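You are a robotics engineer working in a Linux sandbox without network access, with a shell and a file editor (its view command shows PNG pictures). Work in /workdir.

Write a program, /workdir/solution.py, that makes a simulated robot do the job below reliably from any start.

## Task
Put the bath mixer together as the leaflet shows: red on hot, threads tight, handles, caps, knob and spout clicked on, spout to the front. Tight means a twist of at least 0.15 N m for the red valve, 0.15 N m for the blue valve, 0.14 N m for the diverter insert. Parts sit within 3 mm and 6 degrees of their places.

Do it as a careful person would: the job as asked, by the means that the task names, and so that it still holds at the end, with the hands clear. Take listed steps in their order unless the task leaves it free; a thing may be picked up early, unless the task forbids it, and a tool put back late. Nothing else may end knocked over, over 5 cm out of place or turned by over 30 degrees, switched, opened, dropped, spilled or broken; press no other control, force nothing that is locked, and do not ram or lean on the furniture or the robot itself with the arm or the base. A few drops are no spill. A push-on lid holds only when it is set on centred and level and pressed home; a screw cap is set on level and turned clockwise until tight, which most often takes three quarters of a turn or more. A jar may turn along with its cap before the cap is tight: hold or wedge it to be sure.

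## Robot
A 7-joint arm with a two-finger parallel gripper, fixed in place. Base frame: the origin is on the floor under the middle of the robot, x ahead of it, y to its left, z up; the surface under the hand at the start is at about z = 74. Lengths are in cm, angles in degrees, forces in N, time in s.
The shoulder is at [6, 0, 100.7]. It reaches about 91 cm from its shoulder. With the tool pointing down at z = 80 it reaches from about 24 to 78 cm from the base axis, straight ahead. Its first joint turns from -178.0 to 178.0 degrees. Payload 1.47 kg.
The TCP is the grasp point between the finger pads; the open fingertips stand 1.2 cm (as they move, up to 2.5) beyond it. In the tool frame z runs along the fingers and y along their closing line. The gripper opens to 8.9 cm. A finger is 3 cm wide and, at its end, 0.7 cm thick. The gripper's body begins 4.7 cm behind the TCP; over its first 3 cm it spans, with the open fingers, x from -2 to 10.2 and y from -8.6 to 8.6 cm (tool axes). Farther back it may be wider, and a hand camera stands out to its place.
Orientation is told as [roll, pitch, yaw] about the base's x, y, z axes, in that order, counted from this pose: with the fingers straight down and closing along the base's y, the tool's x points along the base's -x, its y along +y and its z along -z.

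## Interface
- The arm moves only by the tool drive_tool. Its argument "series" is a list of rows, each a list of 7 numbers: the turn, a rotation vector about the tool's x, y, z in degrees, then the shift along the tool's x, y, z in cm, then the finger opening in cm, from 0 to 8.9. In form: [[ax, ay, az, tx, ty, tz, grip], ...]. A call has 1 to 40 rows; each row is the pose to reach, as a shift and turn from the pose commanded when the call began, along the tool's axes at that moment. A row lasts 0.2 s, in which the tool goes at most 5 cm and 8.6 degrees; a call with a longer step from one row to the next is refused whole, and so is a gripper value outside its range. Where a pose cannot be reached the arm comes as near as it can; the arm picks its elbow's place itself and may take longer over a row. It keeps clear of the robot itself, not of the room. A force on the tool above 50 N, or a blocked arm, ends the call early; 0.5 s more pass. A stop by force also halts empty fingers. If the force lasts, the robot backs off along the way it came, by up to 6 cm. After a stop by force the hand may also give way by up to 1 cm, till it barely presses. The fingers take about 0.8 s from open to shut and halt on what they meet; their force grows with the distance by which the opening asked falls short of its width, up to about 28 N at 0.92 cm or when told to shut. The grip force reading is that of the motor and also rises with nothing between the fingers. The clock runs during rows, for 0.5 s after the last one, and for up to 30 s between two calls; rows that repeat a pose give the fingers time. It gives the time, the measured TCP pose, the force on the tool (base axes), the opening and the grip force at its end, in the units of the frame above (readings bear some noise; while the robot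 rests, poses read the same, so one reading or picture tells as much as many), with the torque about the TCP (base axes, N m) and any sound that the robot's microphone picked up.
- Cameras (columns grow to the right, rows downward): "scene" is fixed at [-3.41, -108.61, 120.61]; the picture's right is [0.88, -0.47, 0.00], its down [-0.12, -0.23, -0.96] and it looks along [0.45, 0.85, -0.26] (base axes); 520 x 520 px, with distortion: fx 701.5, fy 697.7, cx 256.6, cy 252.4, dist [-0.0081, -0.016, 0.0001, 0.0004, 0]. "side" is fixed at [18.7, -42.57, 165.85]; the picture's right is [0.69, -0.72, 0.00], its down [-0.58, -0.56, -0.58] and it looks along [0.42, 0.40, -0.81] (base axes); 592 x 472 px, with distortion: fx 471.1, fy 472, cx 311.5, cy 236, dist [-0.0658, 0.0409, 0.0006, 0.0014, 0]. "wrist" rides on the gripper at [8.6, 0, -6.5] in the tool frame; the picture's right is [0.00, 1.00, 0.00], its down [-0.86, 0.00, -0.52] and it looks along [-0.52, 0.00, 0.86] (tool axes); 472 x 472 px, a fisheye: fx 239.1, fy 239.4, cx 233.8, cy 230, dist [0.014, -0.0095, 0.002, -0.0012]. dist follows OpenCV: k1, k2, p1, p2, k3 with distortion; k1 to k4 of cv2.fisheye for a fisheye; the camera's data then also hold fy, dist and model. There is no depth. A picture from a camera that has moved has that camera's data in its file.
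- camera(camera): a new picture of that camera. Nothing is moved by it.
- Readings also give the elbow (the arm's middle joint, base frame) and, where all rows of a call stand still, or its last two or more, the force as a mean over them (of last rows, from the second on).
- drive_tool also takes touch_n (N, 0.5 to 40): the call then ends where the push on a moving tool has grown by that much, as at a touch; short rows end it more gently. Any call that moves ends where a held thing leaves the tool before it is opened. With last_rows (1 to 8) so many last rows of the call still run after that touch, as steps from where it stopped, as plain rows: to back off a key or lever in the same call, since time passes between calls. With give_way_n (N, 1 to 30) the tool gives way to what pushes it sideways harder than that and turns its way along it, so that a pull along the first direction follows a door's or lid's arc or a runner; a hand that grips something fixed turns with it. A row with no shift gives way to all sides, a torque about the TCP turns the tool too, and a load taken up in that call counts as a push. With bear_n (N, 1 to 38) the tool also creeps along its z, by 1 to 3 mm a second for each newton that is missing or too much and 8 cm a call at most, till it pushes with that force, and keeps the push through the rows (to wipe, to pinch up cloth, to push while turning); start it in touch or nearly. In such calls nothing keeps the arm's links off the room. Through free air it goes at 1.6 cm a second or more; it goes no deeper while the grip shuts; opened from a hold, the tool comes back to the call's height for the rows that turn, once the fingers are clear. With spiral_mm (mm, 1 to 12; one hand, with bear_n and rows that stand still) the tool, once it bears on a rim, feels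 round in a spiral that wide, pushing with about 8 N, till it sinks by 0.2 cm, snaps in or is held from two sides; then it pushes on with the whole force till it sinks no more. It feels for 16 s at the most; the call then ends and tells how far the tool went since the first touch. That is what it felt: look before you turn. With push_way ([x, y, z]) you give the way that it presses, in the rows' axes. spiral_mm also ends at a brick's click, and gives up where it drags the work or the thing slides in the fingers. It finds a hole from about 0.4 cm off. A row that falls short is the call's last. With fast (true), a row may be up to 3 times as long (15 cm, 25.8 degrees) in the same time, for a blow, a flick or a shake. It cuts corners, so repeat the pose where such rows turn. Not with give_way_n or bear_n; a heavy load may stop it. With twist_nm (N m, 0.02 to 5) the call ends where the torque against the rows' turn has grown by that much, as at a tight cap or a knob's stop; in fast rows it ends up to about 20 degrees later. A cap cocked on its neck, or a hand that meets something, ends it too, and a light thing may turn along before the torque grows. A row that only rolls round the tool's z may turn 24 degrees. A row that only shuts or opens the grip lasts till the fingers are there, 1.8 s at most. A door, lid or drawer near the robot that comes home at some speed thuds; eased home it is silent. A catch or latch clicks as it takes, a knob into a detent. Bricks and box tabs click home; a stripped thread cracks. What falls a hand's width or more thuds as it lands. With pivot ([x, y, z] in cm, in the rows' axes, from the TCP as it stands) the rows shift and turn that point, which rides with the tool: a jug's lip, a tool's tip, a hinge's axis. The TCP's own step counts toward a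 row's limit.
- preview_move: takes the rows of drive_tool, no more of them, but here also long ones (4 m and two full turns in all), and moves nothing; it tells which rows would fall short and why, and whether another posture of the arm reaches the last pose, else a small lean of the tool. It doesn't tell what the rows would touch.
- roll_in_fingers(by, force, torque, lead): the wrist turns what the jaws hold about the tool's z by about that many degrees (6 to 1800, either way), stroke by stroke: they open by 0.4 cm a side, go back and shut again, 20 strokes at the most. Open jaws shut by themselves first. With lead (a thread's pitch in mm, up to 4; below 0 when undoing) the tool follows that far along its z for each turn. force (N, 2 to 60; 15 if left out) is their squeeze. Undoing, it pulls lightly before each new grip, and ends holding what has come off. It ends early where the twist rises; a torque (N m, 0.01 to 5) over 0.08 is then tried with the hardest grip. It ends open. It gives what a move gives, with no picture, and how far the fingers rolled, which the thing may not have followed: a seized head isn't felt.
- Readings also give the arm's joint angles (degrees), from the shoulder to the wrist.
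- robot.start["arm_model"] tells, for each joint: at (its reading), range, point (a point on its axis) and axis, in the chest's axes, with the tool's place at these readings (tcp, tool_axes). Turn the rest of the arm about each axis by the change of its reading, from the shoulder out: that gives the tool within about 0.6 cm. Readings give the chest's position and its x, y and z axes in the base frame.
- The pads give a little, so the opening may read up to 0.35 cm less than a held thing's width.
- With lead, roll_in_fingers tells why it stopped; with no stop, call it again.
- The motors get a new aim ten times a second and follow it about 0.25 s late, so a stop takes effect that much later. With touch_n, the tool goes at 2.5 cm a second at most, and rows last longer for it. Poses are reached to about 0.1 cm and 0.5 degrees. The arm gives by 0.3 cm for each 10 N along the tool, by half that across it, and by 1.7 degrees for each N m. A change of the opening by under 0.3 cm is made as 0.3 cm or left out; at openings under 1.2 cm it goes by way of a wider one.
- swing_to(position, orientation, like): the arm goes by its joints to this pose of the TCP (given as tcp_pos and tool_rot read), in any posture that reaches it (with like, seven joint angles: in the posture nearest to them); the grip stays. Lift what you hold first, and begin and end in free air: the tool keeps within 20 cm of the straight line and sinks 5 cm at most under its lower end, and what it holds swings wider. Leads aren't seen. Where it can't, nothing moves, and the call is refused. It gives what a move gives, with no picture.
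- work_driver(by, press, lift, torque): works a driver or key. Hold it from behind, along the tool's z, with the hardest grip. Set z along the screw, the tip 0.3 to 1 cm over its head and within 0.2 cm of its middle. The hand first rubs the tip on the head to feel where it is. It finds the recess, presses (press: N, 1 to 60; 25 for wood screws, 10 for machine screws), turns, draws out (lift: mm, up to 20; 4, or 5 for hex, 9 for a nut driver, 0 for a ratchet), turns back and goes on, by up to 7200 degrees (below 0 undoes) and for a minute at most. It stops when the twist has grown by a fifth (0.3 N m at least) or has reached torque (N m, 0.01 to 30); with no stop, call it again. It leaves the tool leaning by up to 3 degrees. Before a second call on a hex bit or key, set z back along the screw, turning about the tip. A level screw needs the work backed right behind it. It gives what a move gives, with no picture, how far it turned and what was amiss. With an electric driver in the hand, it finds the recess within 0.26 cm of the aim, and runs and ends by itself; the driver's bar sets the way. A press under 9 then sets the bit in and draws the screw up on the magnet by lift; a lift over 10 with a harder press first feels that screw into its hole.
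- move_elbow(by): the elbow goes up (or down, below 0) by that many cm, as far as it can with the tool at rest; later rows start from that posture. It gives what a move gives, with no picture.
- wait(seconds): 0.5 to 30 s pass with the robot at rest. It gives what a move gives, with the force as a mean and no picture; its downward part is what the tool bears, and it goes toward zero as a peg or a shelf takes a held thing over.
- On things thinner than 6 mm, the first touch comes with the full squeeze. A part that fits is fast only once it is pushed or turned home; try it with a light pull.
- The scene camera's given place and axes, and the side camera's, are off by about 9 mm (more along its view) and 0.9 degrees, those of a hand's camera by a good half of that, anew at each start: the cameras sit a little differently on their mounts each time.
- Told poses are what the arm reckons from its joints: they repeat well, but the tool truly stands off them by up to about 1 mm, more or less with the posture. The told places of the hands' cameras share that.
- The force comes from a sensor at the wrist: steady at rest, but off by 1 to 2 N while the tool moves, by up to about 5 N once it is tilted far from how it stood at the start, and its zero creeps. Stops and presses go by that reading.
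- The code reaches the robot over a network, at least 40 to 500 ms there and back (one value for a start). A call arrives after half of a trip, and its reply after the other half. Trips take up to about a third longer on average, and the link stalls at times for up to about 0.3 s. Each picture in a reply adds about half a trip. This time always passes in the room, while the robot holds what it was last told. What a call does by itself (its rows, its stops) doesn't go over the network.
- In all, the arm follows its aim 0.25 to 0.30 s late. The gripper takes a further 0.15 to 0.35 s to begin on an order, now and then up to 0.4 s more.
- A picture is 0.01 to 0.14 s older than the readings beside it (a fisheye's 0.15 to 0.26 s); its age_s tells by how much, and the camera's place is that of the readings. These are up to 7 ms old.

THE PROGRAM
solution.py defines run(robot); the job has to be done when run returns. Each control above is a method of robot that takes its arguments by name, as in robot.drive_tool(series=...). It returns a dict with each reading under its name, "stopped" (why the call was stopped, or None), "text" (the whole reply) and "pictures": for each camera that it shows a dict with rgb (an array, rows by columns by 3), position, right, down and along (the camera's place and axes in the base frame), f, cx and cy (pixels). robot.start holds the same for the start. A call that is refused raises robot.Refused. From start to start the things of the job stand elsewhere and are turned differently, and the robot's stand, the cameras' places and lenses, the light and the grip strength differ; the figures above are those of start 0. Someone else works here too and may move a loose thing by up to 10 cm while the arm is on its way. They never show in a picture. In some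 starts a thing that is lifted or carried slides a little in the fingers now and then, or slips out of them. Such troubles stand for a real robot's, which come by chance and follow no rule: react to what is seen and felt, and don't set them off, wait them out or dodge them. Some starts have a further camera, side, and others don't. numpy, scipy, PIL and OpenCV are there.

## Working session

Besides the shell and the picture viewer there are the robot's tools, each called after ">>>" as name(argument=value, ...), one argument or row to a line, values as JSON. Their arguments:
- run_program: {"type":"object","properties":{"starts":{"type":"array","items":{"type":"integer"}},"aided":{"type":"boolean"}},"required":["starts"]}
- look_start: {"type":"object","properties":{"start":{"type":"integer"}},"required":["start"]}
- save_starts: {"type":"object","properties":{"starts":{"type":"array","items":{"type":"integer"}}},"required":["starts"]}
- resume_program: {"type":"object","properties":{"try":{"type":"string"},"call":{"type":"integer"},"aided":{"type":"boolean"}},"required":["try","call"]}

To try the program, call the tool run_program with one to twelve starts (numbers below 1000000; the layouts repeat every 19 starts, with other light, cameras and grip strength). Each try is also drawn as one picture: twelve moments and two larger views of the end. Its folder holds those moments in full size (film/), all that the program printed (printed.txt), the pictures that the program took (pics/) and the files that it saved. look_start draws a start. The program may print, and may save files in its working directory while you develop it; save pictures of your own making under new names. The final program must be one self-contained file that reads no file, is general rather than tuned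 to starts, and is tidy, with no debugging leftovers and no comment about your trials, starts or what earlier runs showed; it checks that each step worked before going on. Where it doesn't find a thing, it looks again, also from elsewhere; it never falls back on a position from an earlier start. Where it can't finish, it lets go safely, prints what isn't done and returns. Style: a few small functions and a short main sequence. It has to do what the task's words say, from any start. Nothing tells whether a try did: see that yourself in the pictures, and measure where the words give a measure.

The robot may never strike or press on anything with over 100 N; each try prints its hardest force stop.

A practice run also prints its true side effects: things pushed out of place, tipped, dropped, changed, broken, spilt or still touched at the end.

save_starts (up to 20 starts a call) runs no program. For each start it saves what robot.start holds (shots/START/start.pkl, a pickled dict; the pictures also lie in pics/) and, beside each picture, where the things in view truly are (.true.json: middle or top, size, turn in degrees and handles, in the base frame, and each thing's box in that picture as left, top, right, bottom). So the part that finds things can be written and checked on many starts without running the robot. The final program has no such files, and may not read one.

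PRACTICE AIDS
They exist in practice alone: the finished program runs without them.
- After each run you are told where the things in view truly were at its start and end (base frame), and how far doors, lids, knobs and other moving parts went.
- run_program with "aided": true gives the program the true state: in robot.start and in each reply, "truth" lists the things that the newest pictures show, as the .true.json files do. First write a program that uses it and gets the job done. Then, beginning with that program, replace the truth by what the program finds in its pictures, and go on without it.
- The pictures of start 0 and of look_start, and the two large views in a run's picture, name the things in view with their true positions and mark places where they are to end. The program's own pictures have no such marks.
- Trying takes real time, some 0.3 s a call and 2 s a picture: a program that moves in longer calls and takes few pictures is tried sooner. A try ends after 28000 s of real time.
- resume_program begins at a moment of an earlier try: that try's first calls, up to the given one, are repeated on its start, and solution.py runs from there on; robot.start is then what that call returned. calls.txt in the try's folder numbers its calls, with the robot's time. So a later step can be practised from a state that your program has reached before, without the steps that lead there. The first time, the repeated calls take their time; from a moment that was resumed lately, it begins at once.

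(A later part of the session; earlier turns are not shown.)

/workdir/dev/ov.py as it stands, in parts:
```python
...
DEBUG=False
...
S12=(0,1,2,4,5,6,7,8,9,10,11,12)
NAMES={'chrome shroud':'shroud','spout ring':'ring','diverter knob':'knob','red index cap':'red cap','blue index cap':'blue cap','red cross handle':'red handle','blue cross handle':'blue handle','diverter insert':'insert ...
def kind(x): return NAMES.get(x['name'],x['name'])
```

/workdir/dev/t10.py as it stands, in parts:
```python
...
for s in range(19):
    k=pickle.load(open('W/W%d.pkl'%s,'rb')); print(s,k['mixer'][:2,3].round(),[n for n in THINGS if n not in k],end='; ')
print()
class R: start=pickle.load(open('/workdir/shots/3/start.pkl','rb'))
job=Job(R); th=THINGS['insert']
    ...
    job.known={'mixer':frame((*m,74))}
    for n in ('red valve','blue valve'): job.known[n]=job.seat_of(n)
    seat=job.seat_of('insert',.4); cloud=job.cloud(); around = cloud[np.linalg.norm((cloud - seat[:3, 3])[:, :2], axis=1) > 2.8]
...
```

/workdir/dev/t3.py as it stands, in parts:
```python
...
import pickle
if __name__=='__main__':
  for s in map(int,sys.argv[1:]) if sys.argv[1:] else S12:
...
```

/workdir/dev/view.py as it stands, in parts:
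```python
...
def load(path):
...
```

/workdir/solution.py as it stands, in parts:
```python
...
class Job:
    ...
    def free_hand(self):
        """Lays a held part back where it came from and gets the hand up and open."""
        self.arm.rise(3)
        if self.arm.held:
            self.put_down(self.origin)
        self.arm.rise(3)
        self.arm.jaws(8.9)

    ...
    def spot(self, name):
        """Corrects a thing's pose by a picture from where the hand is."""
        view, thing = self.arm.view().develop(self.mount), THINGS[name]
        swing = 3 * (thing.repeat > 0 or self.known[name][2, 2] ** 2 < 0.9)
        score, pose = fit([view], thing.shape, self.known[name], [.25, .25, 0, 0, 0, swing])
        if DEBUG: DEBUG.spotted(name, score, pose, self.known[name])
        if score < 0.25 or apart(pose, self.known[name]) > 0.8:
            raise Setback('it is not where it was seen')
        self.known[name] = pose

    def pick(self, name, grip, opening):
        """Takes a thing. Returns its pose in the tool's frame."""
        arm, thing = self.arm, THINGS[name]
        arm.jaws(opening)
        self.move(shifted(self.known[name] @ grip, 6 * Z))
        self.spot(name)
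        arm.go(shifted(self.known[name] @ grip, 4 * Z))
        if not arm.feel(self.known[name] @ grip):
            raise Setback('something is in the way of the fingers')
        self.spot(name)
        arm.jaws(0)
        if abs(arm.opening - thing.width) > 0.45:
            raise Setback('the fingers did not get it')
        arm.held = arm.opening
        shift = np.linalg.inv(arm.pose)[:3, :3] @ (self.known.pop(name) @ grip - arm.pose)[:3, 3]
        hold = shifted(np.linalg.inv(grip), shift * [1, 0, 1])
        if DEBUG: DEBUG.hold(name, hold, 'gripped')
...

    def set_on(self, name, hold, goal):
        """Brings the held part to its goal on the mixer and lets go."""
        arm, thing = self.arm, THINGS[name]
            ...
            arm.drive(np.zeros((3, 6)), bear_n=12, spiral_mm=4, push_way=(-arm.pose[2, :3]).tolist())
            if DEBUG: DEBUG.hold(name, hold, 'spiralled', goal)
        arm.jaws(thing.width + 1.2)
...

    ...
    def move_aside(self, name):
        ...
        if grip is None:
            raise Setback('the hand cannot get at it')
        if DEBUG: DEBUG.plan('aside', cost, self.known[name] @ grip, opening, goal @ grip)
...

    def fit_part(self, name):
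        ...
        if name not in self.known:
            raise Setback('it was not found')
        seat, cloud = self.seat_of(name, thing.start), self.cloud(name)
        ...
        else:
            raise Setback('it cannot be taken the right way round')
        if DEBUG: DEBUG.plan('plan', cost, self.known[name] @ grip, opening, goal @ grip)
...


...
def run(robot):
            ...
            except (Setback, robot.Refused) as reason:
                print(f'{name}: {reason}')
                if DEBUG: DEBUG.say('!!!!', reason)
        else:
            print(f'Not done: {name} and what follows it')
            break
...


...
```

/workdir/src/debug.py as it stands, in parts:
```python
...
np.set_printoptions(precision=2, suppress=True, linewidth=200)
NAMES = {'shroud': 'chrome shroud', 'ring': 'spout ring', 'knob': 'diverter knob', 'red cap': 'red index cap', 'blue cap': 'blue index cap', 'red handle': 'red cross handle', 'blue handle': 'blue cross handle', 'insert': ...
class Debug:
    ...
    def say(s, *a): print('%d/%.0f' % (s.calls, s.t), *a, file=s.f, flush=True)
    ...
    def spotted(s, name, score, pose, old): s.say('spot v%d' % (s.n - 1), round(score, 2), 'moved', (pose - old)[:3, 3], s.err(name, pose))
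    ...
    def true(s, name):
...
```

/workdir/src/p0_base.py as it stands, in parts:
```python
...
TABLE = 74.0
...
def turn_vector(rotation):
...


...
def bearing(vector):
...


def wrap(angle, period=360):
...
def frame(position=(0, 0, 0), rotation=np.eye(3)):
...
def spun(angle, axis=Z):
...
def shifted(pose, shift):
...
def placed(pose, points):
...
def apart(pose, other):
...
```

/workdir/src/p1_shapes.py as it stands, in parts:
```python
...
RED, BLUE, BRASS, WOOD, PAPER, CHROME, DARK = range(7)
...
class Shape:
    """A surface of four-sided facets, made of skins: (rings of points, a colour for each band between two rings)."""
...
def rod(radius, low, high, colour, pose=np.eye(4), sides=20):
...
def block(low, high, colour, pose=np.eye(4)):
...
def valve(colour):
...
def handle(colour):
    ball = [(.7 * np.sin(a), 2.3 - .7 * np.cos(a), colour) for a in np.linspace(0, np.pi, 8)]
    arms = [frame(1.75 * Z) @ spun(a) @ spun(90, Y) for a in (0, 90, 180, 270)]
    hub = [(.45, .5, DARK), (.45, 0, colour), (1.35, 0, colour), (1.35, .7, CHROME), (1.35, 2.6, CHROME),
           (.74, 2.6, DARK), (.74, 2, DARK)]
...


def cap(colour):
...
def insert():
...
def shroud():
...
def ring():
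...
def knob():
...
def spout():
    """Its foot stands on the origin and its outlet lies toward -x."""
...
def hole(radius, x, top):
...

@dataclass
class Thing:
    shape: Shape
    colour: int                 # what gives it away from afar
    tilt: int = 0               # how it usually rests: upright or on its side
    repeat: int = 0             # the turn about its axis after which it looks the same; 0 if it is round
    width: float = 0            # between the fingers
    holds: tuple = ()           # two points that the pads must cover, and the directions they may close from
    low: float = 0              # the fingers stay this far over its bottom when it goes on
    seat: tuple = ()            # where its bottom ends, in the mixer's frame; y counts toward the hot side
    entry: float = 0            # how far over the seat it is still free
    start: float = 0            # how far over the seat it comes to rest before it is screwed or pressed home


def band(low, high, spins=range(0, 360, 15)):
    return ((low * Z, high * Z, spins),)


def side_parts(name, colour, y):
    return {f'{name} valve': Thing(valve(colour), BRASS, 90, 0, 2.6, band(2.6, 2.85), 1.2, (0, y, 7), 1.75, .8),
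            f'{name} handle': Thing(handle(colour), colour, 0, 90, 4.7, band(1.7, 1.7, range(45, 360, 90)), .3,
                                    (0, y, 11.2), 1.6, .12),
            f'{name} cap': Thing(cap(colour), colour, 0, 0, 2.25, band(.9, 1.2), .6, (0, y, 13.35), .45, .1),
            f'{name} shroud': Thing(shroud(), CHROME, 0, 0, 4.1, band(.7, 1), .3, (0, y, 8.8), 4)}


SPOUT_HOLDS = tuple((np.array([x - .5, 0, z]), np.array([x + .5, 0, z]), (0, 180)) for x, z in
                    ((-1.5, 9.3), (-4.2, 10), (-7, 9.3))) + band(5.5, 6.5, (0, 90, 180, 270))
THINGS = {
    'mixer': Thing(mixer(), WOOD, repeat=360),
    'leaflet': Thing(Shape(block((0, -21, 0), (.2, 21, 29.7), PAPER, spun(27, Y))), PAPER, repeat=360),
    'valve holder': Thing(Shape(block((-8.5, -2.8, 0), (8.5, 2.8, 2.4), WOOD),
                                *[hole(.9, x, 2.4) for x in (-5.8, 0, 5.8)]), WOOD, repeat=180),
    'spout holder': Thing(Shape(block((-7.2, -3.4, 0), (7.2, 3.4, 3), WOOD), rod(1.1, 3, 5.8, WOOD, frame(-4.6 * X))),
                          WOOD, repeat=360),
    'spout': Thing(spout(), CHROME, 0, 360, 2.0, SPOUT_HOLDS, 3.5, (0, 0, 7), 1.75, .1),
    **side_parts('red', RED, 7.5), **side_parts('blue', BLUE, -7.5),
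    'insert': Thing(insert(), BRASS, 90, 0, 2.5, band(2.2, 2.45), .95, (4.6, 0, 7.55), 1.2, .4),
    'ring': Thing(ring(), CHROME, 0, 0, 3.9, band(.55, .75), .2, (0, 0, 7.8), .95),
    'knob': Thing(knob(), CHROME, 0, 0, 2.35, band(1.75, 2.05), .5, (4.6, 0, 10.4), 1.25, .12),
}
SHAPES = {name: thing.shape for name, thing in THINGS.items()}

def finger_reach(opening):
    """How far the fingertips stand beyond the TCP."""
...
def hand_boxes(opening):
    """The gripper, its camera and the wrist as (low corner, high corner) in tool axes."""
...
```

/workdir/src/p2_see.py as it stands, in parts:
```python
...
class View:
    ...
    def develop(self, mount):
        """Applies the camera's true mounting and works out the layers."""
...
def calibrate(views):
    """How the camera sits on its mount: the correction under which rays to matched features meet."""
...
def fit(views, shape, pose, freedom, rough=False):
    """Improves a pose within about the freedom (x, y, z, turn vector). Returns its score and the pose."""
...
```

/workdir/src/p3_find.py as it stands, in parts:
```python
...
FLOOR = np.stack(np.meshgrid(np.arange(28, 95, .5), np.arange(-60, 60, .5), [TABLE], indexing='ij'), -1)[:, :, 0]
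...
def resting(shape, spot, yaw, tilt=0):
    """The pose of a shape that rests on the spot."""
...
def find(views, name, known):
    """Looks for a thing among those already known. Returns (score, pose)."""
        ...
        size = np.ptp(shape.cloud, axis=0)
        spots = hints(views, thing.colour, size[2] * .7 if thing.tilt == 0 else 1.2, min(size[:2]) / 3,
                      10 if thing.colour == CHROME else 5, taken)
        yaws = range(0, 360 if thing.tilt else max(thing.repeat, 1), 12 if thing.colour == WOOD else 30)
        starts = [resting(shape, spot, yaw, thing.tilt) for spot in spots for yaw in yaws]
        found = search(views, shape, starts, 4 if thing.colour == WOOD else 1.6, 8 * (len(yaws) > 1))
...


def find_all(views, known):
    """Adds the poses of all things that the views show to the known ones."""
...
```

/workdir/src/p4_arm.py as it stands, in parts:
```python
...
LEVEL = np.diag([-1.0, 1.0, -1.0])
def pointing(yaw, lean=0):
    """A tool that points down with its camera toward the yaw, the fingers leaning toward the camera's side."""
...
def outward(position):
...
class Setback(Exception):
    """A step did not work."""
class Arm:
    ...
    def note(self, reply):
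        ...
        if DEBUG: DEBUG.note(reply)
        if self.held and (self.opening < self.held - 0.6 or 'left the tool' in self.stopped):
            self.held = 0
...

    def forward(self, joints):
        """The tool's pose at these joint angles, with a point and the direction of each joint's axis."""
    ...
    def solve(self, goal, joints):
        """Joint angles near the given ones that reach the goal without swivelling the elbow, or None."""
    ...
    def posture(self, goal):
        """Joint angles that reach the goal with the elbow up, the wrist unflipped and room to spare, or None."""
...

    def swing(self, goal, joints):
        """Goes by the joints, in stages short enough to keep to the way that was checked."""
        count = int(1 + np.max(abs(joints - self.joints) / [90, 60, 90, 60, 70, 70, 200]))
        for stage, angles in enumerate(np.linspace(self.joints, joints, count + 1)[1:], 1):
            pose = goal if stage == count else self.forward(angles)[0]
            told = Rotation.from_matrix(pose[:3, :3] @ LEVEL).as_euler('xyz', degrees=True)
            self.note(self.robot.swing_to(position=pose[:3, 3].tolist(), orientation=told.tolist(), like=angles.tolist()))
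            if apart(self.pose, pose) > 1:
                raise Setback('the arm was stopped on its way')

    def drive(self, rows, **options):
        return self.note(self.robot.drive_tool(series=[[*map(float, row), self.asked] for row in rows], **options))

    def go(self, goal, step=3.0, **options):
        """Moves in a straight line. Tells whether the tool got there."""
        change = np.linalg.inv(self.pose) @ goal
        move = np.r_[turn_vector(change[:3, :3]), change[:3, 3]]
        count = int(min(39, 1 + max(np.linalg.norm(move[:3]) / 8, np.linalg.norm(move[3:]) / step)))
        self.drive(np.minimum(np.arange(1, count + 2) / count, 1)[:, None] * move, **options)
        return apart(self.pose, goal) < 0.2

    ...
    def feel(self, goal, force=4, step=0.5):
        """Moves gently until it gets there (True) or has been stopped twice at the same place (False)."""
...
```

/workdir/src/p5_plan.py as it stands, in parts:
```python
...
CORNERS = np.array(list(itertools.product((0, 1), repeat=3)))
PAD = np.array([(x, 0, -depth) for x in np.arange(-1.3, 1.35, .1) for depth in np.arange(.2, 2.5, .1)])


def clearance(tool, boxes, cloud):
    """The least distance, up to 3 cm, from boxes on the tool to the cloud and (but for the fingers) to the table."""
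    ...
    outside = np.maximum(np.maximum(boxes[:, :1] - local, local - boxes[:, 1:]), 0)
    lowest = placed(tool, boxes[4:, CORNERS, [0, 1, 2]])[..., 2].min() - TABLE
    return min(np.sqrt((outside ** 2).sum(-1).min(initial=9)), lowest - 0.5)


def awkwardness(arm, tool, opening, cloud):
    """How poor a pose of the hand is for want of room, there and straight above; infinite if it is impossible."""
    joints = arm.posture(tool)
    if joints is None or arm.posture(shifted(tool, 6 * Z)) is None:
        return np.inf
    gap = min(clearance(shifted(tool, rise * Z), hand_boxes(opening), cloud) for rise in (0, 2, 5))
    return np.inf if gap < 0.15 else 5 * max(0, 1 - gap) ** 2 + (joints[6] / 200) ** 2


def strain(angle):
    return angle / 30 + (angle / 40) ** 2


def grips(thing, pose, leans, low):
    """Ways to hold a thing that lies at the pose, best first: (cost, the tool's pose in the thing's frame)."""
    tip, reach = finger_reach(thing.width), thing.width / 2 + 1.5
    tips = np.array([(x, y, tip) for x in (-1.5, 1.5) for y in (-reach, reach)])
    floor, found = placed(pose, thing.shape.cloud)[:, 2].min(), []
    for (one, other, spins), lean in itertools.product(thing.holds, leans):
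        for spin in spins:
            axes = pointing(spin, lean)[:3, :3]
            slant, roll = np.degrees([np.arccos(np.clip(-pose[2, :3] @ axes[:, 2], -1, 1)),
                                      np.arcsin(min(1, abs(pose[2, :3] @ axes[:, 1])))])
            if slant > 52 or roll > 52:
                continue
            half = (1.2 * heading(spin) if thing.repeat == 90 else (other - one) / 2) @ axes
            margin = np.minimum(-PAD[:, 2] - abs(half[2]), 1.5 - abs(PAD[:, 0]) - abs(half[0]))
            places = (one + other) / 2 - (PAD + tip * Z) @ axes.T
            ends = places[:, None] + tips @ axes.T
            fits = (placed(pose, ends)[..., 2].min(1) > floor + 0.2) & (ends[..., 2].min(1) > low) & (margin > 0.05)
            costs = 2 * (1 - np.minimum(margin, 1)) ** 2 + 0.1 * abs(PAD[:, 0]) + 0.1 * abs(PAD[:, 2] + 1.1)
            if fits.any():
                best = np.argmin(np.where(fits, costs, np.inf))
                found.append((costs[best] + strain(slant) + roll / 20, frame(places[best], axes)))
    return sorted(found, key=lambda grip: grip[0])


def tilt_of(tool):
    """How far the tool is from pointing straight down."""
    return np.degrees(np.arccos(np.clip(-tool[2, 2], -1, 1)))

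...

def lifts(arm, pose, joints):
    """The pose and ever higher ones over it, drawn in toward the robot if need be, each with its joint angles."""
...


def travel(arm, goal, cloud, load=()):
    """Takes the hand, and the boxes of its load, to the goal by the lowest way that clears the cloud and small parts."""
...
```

```bash
cd /workdir/src; python3 - <<'E'
s=open('p1_shapes.py').read()
s=s.replace("for a in (0, 90, 180, 270)]\n    hub","for a in (45, 135, 225, 315)]\n    hub")
a=s.index('@dataclass'); b=s.index('SHAPES = {')
s=s[:a]+'''@dataclass
class Hold:
    """A place for the fingers: they close along the y axis of its pose."""
    width: float
    pose: np.ndarray
    span: np.ndarray            # half of the stretch that the pads must cover


@dataclass
class Thing:
    shape: Shape
    colour: int                 # what gives it away from afar
    repeat: int = 0             # the turn about its axis after which it looks the same; 0 if it is round
    tilts: tuple = (0,)         # how it can rest, the usual way first
    holds: tuple = ()           # for putting it on
    grabs: tuple = ()           # good enough for moving it about
    low: float = 0              # the fingers stay this far over its bottom when it goes on
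    seat: np.ndarray = None     # where it ends, in the mixer's frame
    entry: float = 0            # how far over the seat it is still free
    start: float = 0            # how far over the seat it comes to rest before it is screwed or pressed home
    joint: str = 'loose'


def band(width, low, high):
    return Hold(width, frame((low + high) / 2 * Z), (high - low) / 2 * Z)


def side_parts(name, colour, y):
    balls = [Hold(4.7, frame(1.7 * Z), 1.2 * X)]
    arm = [Hold(6, frame(1.7 * Z) @ spun(45), .3 * X)] + [Hold(1.4, spun(a) @ frame((2.3, 0, 1.75)), .2 * X) for a in (45, 225)]
    return {f'{name} valve': Thing(valve(colour), BRASS, 0, (90, 0), [band(2.6, 2.6, 2.85)],
                                   [band(.8, 4.7, 5.5), band(1.65, .4, 1.2)], 1.2, frame((0, y, 7)), 1.75, .8, 'thread'),
            f'{name} handle': Thing(handle(colour), colour, 90, (0, 62, 180), balls, arm, .3,
                                    frame((0, y, 11.2)) @ spun(45), 1.6, .12, 'click'),
            f'{name} cap': Thing(cap(colour), colour, 0, (0, 50, 90, 180), [band(2.25, .9, 1.2)], [], .6,
                                 frame((0, y, 13.35)), .45, .1, 'click'),
            f'{name} shroud': Thing(shroud(), CHROME, 0, (0, 90, 130, 180), [band(4.1, .7, 1)], [], .3, frame((0, y, 8.8)), 4)}


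SPOUT_HOLDS = [Hold(2, frame((x, 0, 9.3)) @ spun(a), .5 * X) for x in (-1.5, -7) for a in (0, 180)] + [
    Hold(2, run @ spun(a), .5 * Z) for run in (frame(6 * Z), frame((-4.2, 0, 10)) @ spun(90, Y)) for a in range(0, 360, 15)]
THINGS = {
    'mixer': Thing(mixer(), WOOD, 360, seat=np.eye(4)),
    'leaflet': Thing(Shape(block((0, -21, 0), (.2, 21, 29.7), PAPER, spun(27, Y))), PAPER, 360),
    'valve holder': Thing(Shape(block((-8.5, -2.8, 0), (8.5, 2.8, 2.4), WOOD),
                                *[hole(.9, x, 2.4) for x in (-5.8, 0, 5.8)]), WOOD, 180),
    'spout holder': Thing(Shape(block((-7.2, -3.4, 0), (7.2, 3.4, 3), WOOD), rod(1.1, 3, 5.8, WOOD, frame(-4.6 * X))),
                          WOOD, 360),
    'spout': Thing(spout(), CHROME, 360, (0,), SPOUT_HOLDS, [], 3.5, frame(7 * Z), 1.75, .1, 'click'),
    **side_parts('red', RED, 7.5), **side_parts('blue', BLUE, -7.5),
    'insert': Thing(insert(), BRASS, 0, (90, 65, 124, 0), [band(2.5, 2.2, 2.45)], [band(.6, 3.2, 3.9), band(1.3, .2, .9)],
                    .95, frame((4.6, 0, 7.55)), 1.2, .4, 'thread'),
    'ring': Thing(ring(), CHROME, 0, (0, 90), [band(3.9, .55, .75)], [], .2, frame(7.8 * Z), .95),
    'knob': Thing(knob(), CHROME, 0, (0, 83, 180), [band(2.35, 1.75, 2.05)], [], .5, frame((4.6, 0, 10.4)), 1.25, .12, 'click'),
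}
'''+s[b:]
open('p1_shapes.py','w').write(s)

s=open('p5_plan.py').read()
a=s.index('def awkwardness'); b=s.index('def lifts(')
s=s[:a]+'''def awkwardness(arm, tool, opening, cloud):
    """How poor a pose of the hand is for want of room, there and straight above; infinite if it is impossible."""
    gap = 1
    for rise in (0, 2, 5):
        gap = min(gap, clearance(shifted(tool, rise * Z), hand_boxes(opening), cloud))
        if gap < 0.15:
            return np.inf
    joints = arm.posture(tool)
    if joints is None or arm.solve(shifted(tool, 5 * Z), joints) is None:
        return np.inf
    return 5 * (1 - gap) ** 2 + (joints[6] / 200) ** 2


def tilt_of(pose):
    return np.degrees(np.arccos(np.clip(pose[..., 2, 2], -1, 1)))


def strain(tool):
    """The cost of a tool that does not point straight down."""
    slant = 180 - tilt_of(tool)
    return slant / 30 + (slant / 40) ** 2 + 3 * abs(tool[..., 2, 1])


def pad_places(shape, hold, lean, low):
    """How the pads can lie on a hold without meeting anything wider: costs, tool poses and the fingertips' corners."""
    axes, tip = hold.pose @ pointing(0, lean), finger_reach(hold.width)
    half, body = abs(hold.span @ pointing(0, lean)[:3, :3]), placed(np.linalg.inv(axes), shape.cloud[::3])
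    wide = body[abs(abs(body[:, 1]) - hold.width / 2 - 1.2) < 1.03] + PAD[:, None]
    margin = np.minimum(-PAD[:, 2] - half[2], 1.5 - abs(PAD[:, 0]) - half[0])
    corners = placed(axes, np.array([(x, y * (hold.width / 2 + 1.2), 0) for x in (-1.5, 1.5) for y in (-1, 1)]) - PAD[:, None])
    fits = (margin > 0.05) & (corners[..., 2].min(1) > low) & ~((abs(wide[..., 0]) < 1.7) & (wide[..., 2] < .2)).any(1)
    tools = np.tile(axes, (len(PAD), 1, 1))
    tools[:, :3, 3] = placed(axes, -PAD - tip * Z)
    costs = 2 * (1 - np.minimum(margin, 1)) ** 2 + 0.1 * abs(PAD[:, 0]) + 0.1 * abs(PAD[:, 2] + 1.1)
    return costs[fits], tools[fits], corners[fits], np.round(PAD[fits, 0] / 1.2)


def grips(thing, pose, holds, low):
    """Ways to take a thing, best first: (cost, width, the thing's pose, the tool's pose in the thing's frame)."""
    floor, found = placed(pose, thing.shape.cloud)[:, 2].min(), []
    copies = np.array([pose @ spun(angle) for angle in range(0, 360, thing.repeat or 15)])
    for hold, lean in itertools.product(holds, np.arange(-180, 180, 7.5)):
        strains = strain(copies @ hold.pose @ pointing(0, lean)) + 3 * (not any(hold is h for h in thing.holds))
        if strains.min() < 8:
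            costs, tools, corners, zones = pad_places(thing.shape, hold, lean, low)
            for copy, extra in zip(copies[strains < 8], strains[strains < 8]):
                free = placed(copy, corners)[..., 2].min(1, initial=999) > floor + 0.2
                for zone in set(zones[free]):
                    best = np.argmin(np.where(free & (zones == zone), costs, np.inf))
                    found.append((costs[best] + extra, hold.width, copy, tools[best]))
    return sorted(found, key=lambda grip: grip[0])


@dataclass
class Plan:
    cost: float = np.inf
    width: float = 0            # between the fingers
    opening: float = 0          # on the way down
    grip: np.ndarray = None     # the tool's pose in the thing's frame
    pose: np.ndarray = None     # of the thing, before
    goal: np.ndarray = None     # of the thing, afterwards


def plan(arm, shape, ways, goals, cloud, goal_cloud):
    """The best of the ways to take a thing and set it down at one of the goals, which are (cost, pose)."""
    best, rated, (extras, goals) = Plan(), {}, map(np.array, zip(*goals))
    for cost, width, pose, grip in ways:
        totals = cost + extras + strain(goals @ grip)
        if totals.min() > min(best.cost - 0.2, 25) or clearance(grip, hand_boxes(width)[4:], shape.cloud, -99) < 0.2:
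            continue
        extra, opening = min((extra + awkwardness(arm, pose @ grip, width + play, cloud), width + play)
                             for play, extra in ((1.6, 0), (0.9, 0.4)))
        for index in np.argsort(totals):
            if totals[index] + extra < best.cost:
                key = tuple(np.round(goals[index] @ grip * 10).ravel())
                if key not in rated:
                    rated[key] = awkwardness(arm, goals[index] @ grip, width + RELEASE, goal_cloud)
                if totals[index] + extra + rated[key] < best.cost:
                    best = Plan(totals[index] + extra + rated[key], width, opening, grip, pose, goals[index])
    return best


'''+s[b:]
s=s.replace("def clearance(tool, boxes, cloud):","def clearance(tool, boxes, cloud, floor=TABLE):").replace("[..., 2].min() - TABLE\n","[..., 2].min() - floor\n").replace("boxes[4:, CORNERS, [0, 1, 2]])[..., 2].min() - floor","boxes[4:, CORNERS, [0, 1, 2]])[..., 2].min() - floor")
s=s.replace("PAD = np.array","RELEASE = 1.0\nPAD = np.array")
open('p5_plan.py','w').write(s)

s=open('p4_arm.py').read()
a=s.index('    def swing(self'); b=s.index('    def drive(')
s=s[:a]+'''    def swing(self, goal, joints):
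        """Goes by the joints, in stages short enough to keep to the way that was checked."""
        count = int(1 + np.max(abs(joints - self.joints) / [90, 60, 90, 60, 70, 70, 200]))
        for stage, angles in enumerate(np.linspace(self.joints, joints, count + 1)[1:], 1):
            pose = goal if stage == count else self.forward(angles)[0]
            told = Rotation.from_matrix(pose[:3, :3] @ LEVEL).as_euler('xyz', degrees=True)
            try:
                self.note(self.robot.swing_to(position=pose[:3, 3].tolist(), orientation=told.tolist(), like=angles.tolist()))
            except self.robot.Refused:
                count_rows = int(min(37, 3 + abs(angles - self.joints).sum() / 8))
                way = [self.forward(between)[0] for between in np.linspace(self.joints, angles, count_rows)[1:-1]]
                self.drive([self.step_to(between) for between in [*way, pose, pose]])
            if apart(self.pose, pose) > 1:
                raise Setback('the arm was stopped on its way')

    def step_to(self, goal):
        change = np.linalg.inv(self.pose) @ goal
        return np.r_[turn_vector(change[:3, :3]), change[:3, 3]]

'''+s[b:]
s=s.replace('''        change = np.linalg.inv(self.pose) @ goal
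        move = np.r_[turn_vector(change[:3, :3]), change[:3, 3]]
        count =''','''        move = self.step_to(goal)
        count =''')
s=s.replace("self.held - 0.6","self.held - 0.45")
open('p4_arm.py','w').write(s)
s=open('p3_find.py').read()
s=s.replace("thing.tilt ==","thing.tilts[0] ==").replace("360 if thing.tilt else","360 if thing.tilts[0] else").replace("yaw, thing.tilt)","yaw, thing.tilts[0])")
open('p3_find.py','w').write(s)
E
cat > p6_job.py <<'E'


# ---------------------------------------------------------------- the job

LOOKOUTS = [(46, -28, 10, 25), (67, -33, -15, 25), (72, -11, 20, 30), (48, 0, -25, 15), (72, 11, -20, 30),
            (66, 33, 15, 25), (46, 28, -10, 25)]
HOLDER_SEAT = frame((3.8, 0, 1))


def levelled(pose):
    """The pose of a round thing, spun about its axis so that its y axis is level."""
    return pose @ spun(bearing(-pose[2, :2])) if abs(pose[2, 2]) < 0.999 else pose


class Job:
    def __init__(self, robot):
        self.arm, self.known, self.done, self.mount = Arm(robot), {}, ['mixer'], np.eye(4)
        self.load, self.origin = [], None

    def cloud(self, *without):
        clouds = [placed(pose, SHAPES[name].cloud) for name, pose in self.known.items() if name not in without]
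        return np.vstack([np.zeros((0, 3)), *clouds])

    def move(self, goal):
        travel(self.arm, goal, self.cloud(), self.load if self.arm.held else [])

    def look_from(self, goal):
        self.move(goal)
        self.arm.note(self.arm.robot.wait(seconds=0.5))
        return self.arm.view()

    def tour(self):
        order = LOOKOUTS[::-1] if self.arm.pose[1, 3] > 0 else LOOKOUTS
        return [self.look_from(frame((x, y, 97)) @ pointing(outward(np.array([x, y, 0])) + yaw, lean))
                for x, y, yaw, lean in order]

    def get_bearings(self):
        views = self.tour()
        self.mount = calibrate(views)
        mixer = find([view.develop(self.mount) for view in views], 'mixer', {})[1]
        close = [self.look_from(mixer @ frame(20 * Z) @ pointing(yaw)) for yaw in (120, 0, -120)]
        self.mount = calibrate(views + close)
        views = [view.develop(self.mount) for view in views + close]
        mixer = fit(close, SHAPES['mixer'], mixer, [.3, .3, 0, 0, 0, 1])[1]
        if DEBUG: DEBUG.say('mixer', mixer[:3, 3], bearing(mixer[:3, 0]), 'mount', self.mount[:3, 3], turn_vector(self.mount[:3, :3]))
        self.known = find_all(views, {'mixer': mixer})

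    def put_down(self, tool):
        self.move(shifted(tool, 3 * Z))
        self.arm.feel(shifted(tool, -0.3 * Z))
        self.arm.jaws(self.arm.opening + RELEASE)
        self.arm.rise(5)

    def free_hand(self):
        """Lays a held part back where it came from and gets the hand up and open."""
        self.arm.rise(3)
        if self.arm.held:
            self.put_down(self.origin)
        self.arm.rise(3)
        self.arm.jaws(8.9)

    def survey(self):
        self.free_hand()
        views = [view.develop(self.mount) for view in self.tour()]
        self.known = find_all(views, {name: self.known[name] for name in self.done})

    def seat_of(self, name, height=0):
        return shifted(self.known['mixer'] @ THINGS[name].seat, height * Z)

    def spot(self, name):
        """Corrects a thing's pose by a picture from where the hand is."""
        view, thing = self.arm.view().develop(self.mount), THINGS[name]
        swing = 3 * (thing.repeat > 0 or self.known[name][2, 2] ** 2 < 0.9)
        score, pose = fit([view], thing.shape, self.known[name], [.25, .25, 0, 0, 0, swing])
        if DEBUG: DEBUG.spotted(name, score, pose, self.known[name])
        if score < 0.25 or apart(pose, self.known[name]) > 0.8:
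            raise Setback('it is not where it was seen')
        self.known[name] = pose

    def pick(self, name, way):
        """Takes a thing. Returns its pose in the tool's frame."""
        arm, self.known[name] = self.arm, way.pose
        if DEBUG: DEBUG.plan('plan', way.cost, way.pose @ way.grip, way.opening, way.goal @ way.grip)
        arm.rise(0)
        arm.jaws(way.opening)
        self.move(shifted(way.pose @ way.grip, 5 * Z))
        self.spot(name)
        arm.go(shifted(self.known[name] @ way.grip, 3.5 * Z))
        if not arm.feel(self.known[name] @ way.grip):
            raise Setback('something is in the way of the fingers')
        self.spot(name)
        arm.jaws(0)
        if abs(arm.opening - way.width) > 0.4:
            raise Setback('the fingers did not get it')
        arm.held, self.origin = arm.opening, arm.pose
        shift = np.linalg.inv(arm.pose)[:3, :3] @ (self.known.pop(name) @ way.grip - arm.pose)[:3, 3]
        hold = shifted(np.linalg.inv(way.grip), shift * [1, 0, 1])
        if DEBUG: DEBUG.hold(name, hold, 'gripped')
        cloud = placed(hold, SHAPES[name].cloud)
        self.load = [(cloud.min(0), cloud.max(0))]
        arm.rise(4)
        return hold

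    def set_on(self, name, hold, goal):
        """Brings the held part to its goal on the mixer and lets go."""
        arm, thing = self.arm, THINGS[name]
        tool = goal @ np.linalg.inv(hold)
        self.move(shifted(tool, (thing.entry - thing.start + 1.5) * Z))
        if DEBUG: DEBUG.hold(name, hold, 'above')
        arm.feel(shifted(tool, -0.4 * Z))
        if DEBUG: DEBUG.hold(name, hold, 'touched', goal)
        if arm.pose[2, 3] > tool[2, 3] + 0.25:
            arm.drive(np.zeros((3, 6)), bear_n=12, spiral_mm=4, push_way=(-arm.pose[2, :3]).tolist())
            if DEBUG: DEBUG.hold(name, hold, 'spiralled', goal)
        arm.jaws(arm.opening + RELEASE)
        arm.rise(4)
        self.known[name] = goal

    def screw(self, name):
        arm, thing = self.arm, THINGS[name]
        tool = self.seat_of(name, thing.start + thing.holds[0].pose[2, 3] - .7 + finger_reach(2.6)) @ pointing(0)
        arm.jaws(4.2)
        self.move(shifted(tool, 4 * Z))
        if not arm.feel(tool):
            raise Setback('something is in the way of the fingers')
        for _ in range(3):
            arm.note(arm.robot.roll_in_fingers(by=1800, force=20, torque=0.3, lead=2))
            if arm.stopped:
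                break
        if DEBUG: DEBUG.true(name)
        arm.jaws(4.2)
        arm.rise(5)

    def press(self, name):
        arm = self.arm
        top = placed(self.seat_of(name), np.array([-2.5 * (name == 'spout'), 0, SHAPES[name].cloud[:, 2].max()]))
        tool = frame(top + finger_reach(0) * Z) @ pointing(0)
        arm.jaws(0)
        self.move(shifted(tool, 2 * Z))
        arm.feel(shifted(tool, -0.8 * Z))
        if DEBUG: DEBUG.say('top', round(arm.pose[2, 3] - tool[2, 3], 2), arm.snaps)
        for force in (12, 22, 32, 40):
            if arm.snaps:
                break
            arm.go(shifted(arm.pose, -4.5 * Z), step=0.5, touch_n=force)
            if DEBUG: DEBUG.say('press', force, round(arm.pose[2, 3] - tool[2, 3], 2), arm.snaps)
        if DEBUG: DEBUG.true(name)
        arm.rise(4)

    def way_on(self, name):
        """The best plan for taking a part straight to its seat."""
        thing, cloud, seat = THINGS[name], self.cloud(name), self.seat_of(name, THINGS[name].start)
        goals = [(0, seat @ spun(angle)) for angle in range(0, 360, thing.repeat or 15)]
        around = cloud[np.linalg.norm((cloud - seat[:3, 3])[:, :2], axis=1) > 2.8]
        return plan(self.arm, thing.shape, grips(thing, self.known[name], thing.holds, thing.low), goals, cloud, around)

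    def way_aside(self, name):
        """The best plan for laying a part down again where and how it is easier to take."""
        thing, cloud, pose = THINGS[name], self.cloud(name), self.known[name]
        spots = FLOOR[(abs(np.hypot(FLOOR[..., 0], FLOOR[..., 1]) - 52) < 6) & (abs(FLOOR[..., 1]) < 36)]
        room = [cKDTree(cloud[cloud[:, 2] > TABLE + height, :2]).query(spots[:, :2])[0] for height in (0, 4)]
        spot = spots[np.argmax(np.minimum(room[0], 8) + np.minimum(room[1], 22) / 3 - np.linalg.norm(spots - pose[:3, 3], axis=1) / 30)]
        tilts = [tilt for tilt in thing.tilts if tilt == thing.tilts[0] or 0 < tilt < tilt_of(pose) - 30]
        goals = [(6 * (tilt != thing.tilts[0]) + (tilt > 0) * abs(wrap(yaw - outward(spot))) / 30,
                  resting(thing.shape, spot, yaw, tilt) @ spun(spin))
                 for tilt in tilts for yaw in range(0, 360, 15) for spin in (0, 180)]
        return plan(self.arm, thing.shape, grips(thing, pose, [*thing.holds, *thing.grabs], -99), goals, cloud, cloud)

    def bring(self, name):
        """Gets a part onto its seat, by way of a better place on the table if need be."""
        if name not in self.known:
            raise Setback('it was not found')
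        for _ in range(4):
            if THINGS[name].repeat == 0:
                self.known[name] = levelled(self.known[name])
            way = self.way_on(name)
            if way.cost < 12:
                self.arm.snaps = 0
                return self.set_on(name, self.pick(name, way), way.goal)
            way = self.way_aside(name)
            if way.grip is None:
                raise Setback('the hand cannot get at it')
            self.put_down(way.goal @ np.linalg.inv(self.pick(name, way)))
            self.known[name] = way.goal
        raise Setback('it cannot be taken the right way round')

    def fit_part(self, name):
        self.bring(name)
        if THINGS[name].joint == 'thread':
            self.screw(name)
        elif THINGS[name].joint == 'click' and not self.arm.snaps:
            self.press(name)
        self.known[name] = self.seat_of(name)
        self.done.append(name)


STEPS = ['red valve', 'blue valve', 'insert', 'red shroud', 'blue shroud', 'red handle', 'blue handle',
         'red cap', 'blue cap', 'ring', 'knob', 'spout']


def run(robot):
    job = Job(robot)
    if DEBUG: DEBUG.job = job
    job.get_bearings()
    for name in STEPS:
        if DEBUG: DEBUG.say('=====', name)
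        for attempt in range(4):
            try:
                if attempt:
                    job.survey()
                job.fit_part(name)
                break
            except (Setback, robot.Refused) as reason:
                print(f'{name}: {reason}')
                if DEBUG: DEBUG.say('!!!!', reason)
        else:
            print(f'Not done: {name} and what follows it')
            break
    job.free_hand()
E
sed -i '/^        arm.rise(0)$/d' p6_job.py
cd ../dev; python3 - <<'E'
import pickle,numpy as np
from ov import *
for s in range(19):
    k=pickle.load(open('W/W%d.pkl'%s,'rb'))
    for n in k:
        if 'handle' in n: k[n]=k[n]@spun(45)
    pickle.dump(k,open('W/W%d.pkl'%s,'wb'))
E
cat > mock.py <<'E'
from ov import *
import ov
f = lambda p: 'y%.0f l%.0f r%.0f' % (wrap(bearing(p[:3, 1]) + 90), np.degrees(np.arcsin(p[2, 0])), np.degrees(np.arcsin(p[2, 1])))
class R:
    start=pickle.load(open('/workdir/shots/3/start.pkl','rb'))
    class Refused(Exception): pass
class MockArm(Arm):
    width=0
    def swing(s,goal,joints): s.pose,s.joints=goal,joints
    def go(s,goal,step=3,**k):
        for a in np.linspace(0,1,6)[1:]:
            j=s.solve(frame(s.pose[:3,3]*(1-a)+a*goal[:3,3],goal[:3,:3]),s.joints)
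            if j is None: print('      unreachable go',goal[:3,3]); break
            s.joints=j
        s.pose=goal; return True
    def jaws(s,o): s.opening=o or s.width; s.held=0
    def drive(s,*a,**k): pass
class MockJob(Job):
    def __init__(s,known):
        Job.__init__(s,R); s.arm=MockArm(R); s.known=known; s.out=[]
        s.arm.pose=frame((50,0,100))@pointing(0); s.arm.joints=s.arm.posture(s.arm.pose)
    def spot(s,name): pass
    def pick(s,name,way):
        s.arm.width=way.width; s.out.append('[%.1f w%.1f %s>%s t%.0f]'%(way.cost,way.width,f(way.pose@way.grip),f(way.goal@way.grip),tilt_of(way.goal))); return Job.pick(s,name,way)
    def screw(s,name): s.arm.jaws(4.2); s.move(s.seat_of(name,8)@pointing(0))
def play(known,names=STEPS,quiet=True):
    job=MockJob(known)
    for name in STEPS:
        if name not in job.known: continue
        if name not in names: 
            if STEPS.index(name)<STEPS.index(names[-1]): job.known[name]=job.seat_of(name)
            continue
        t=time.time(); job.out=[]; msg=''
        try: job.fit_part(name)
        except Setback as e: msg='FAIL '+str(e); job.known[name]=job.seat_of(name); job.arm.held=0; job.arm.pose=frame((50,0,100))@pointing(0); job.arm.joints=job.arm.posture(job.arm.pose)
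        if msg or len(job.out)>1 or not quiet or time.time()-t>8: print('  ',name,'%.0fs'%(time.time()-t),*job.out,msg,flush=True)
if __name__=='__main__':
    for s in map(int,sys.argv[2:]): print(s); play(pickle.load(open('W/W%d.pkl'%s,'rb')),quiet=sys.argv[1]=='q')
E
export OMP_NUM_THREADS=1 OPENBLAS_NUM_THREADS=1; time python3 mock.py v 0 8
```

```text
0
   red valve 2s [7.2 w2.6 y-62 l-15 r0>y-0 l75 r0 t0] 
   blue valve 1s [7.5 w2.6 y14 l-7 r0>y15 l82 r0 t0] 
   insert 6s [8.8 w0.6 y-26 l-7 r0>y-45 l-7 r0 t90] [7.6 w2.5 y-45 l-22 r0>y-0 l67 r0 t0] 
   red shroud 0s [0.9 w4.1 y0 l0 r0>y-0 l0 r0 t0] 
   blue shroud 5s [2.6 w4.1 y0 l15 r0>y-15 l15 r0 t0] 
   red handle 0s [1.1 w4.7 y-87 l0 r0>y45 l0 r0 t0] 
   blue handle 0s [1.1 w4.7 y-91 l0 r0>y-45 l0 r0 t0] 
   red cap 2s [1.9 w2.2 y150 l0 r0>y-0 l0 r0 t0] 
   blue cap 0s [1.4 w2.2 y15 l0 r0>y-0 l0 r0 t0] 
   ring 1s [1.3 w3.9 y0 l0 r0>y45 l0 r0 t0] 
   knob 1s [0.1 w2.4 y0 l0 r0>y-0 l0 r0 t0] 
   spout 2s [0.0 w2.0 y-12 l0 r0>y-0 l0 r0 t0] 
8
   red valve 2s [7.1 w2.6 y12 l22 r-0>y-135 l-67 r0 t0] 
   blue valve 2s [7.1 w2.6 y90 l-15 r0>y-15 l75 r0 t0] 
   insert 3s [7.7 w2.5 y-121 l-30 r0>y0 l60 r0 t0] 
   red shroud 0s [1.0 w4.1 y60 l0 r0>y0 l0 r0 t0] 
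   blue shroud 0s [0.9 w4.1 y0 l0 r0>y-15 l0 r0 t0] 
   red handle 0s [1.0 w4.7 y-46 l0 r0>y-45 l0 r0 t0] 
   blue handle 9s [10.5 w1.4 y-2 l37 r0>y-45 l38 r0 t0] [1.0 w4.7 y-90 l0 r0>y-45 l0 r0 t0] 
   red cap 0s [1.3 w2.2 y30 l0 r0>y0 l0 r0 t0] 
   blue cap 0s [1.2 w2.2 y0 l0 r0>y0 l0 r0 t0] 
   ring 17s FAIL the hand cannot get at it
   knob 1s [0.0 w2.4 y0 l0 r0>y-15 l0 r0 t0] 
   spout 2s [0.0 w2.0 y-11 l0 r0>y0 l0 r0 t0] 
real	0m57.482s
user	0m56.706s
sys	0m0.764s
```

```bash
cd /workdir/dev; export OMP_NUM_THREADS=1 OPENBLAS_NUM_THREADS=1; (python3 mock.py q 1 2 3 4 5 6 7 9 10 > /tmp/m1.txt 2>&1 &) ; time python3 mock.py q 11 12 13 14 15 16 17 18 > /tmp/m2.txt 2>&1; sleep 30; cat /tmp/m1.txt /tmp/m2.txt
```

```text
1
   red valve 1s [8.6 w2.6 y62 l0 r0>y-105 l90 r0 t0] FAIL a place is out of reach
   ring 4s [2.8 w3.9 y-105 l-7 r0>y-45 l-7 r0 t0] FAIL a place is out of reach
2
3
   insert 4s [4.7 w1.3 y66 l0 r0>y30 l0 r0 t90] [7.6 w2.5 y30 l-22 r0>y0 l67 r0 t0] 
4
   insert 6s [13.5 w2.5 y36 l50 r-15>y30 l52 r0 t90] [7.6 w2.5 y30 l-30 r0>y0 l60 r0 t0] 
5
6
7
9
10
   knob 0s [0.1 w2.4 y0 l0 r0>y0 l0 r0 t0] FAIL a place is out of reach
/workdir/dev/mock.py:3: RuntimeWarning: invalid value encountered in arcsin
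  f = lambda p: 'y%.0f l%.0f r%.0f' % (wrap(bearing(p[:3, 1]) + 90), np.degrees(np.arcsin(p[2, 0])), np.degrees(np.arcsin(p[2, 1])))
11
   blue shroud 2s [1.6 w4.1 y30 l7 r0>y-15 l8 r0 t0] FAIL a place is out of reach
12
13
   red valve 5s [7.7 w1.6 y-126 l-7 r15>y30 l-7 r0 t90] [7.1 w2.6 y30 l-15 r0>y15 l75 r0 t0] 
   insert 3s FAIL the hand cannot get at it
14
   insert 6s [2.5 w2.5 y-60 l0 r-15>y45 l0 r0 t90] [7.6 w2.5 y45 l-30 r0>y0 l60 r0 t0] 
15
16
   knob 16s [4.5 w2.4 y30 l38 r0>y15 l37 r0 t0] 
17
   insert 5s [6.9 w1.3 y-106 l15 r0>y30 l15 r0 t90] [7.6 w2.5 y30 l-22 r0>y0 l68 r0 t0] 
18
   ring 4s [2.3 w3.9 y-135 l0 r0>y135 l0 r0 t0] FAIL a place is out of reach
real	2m25.526s
user	2m24.003s
sys	0m0.399s
```

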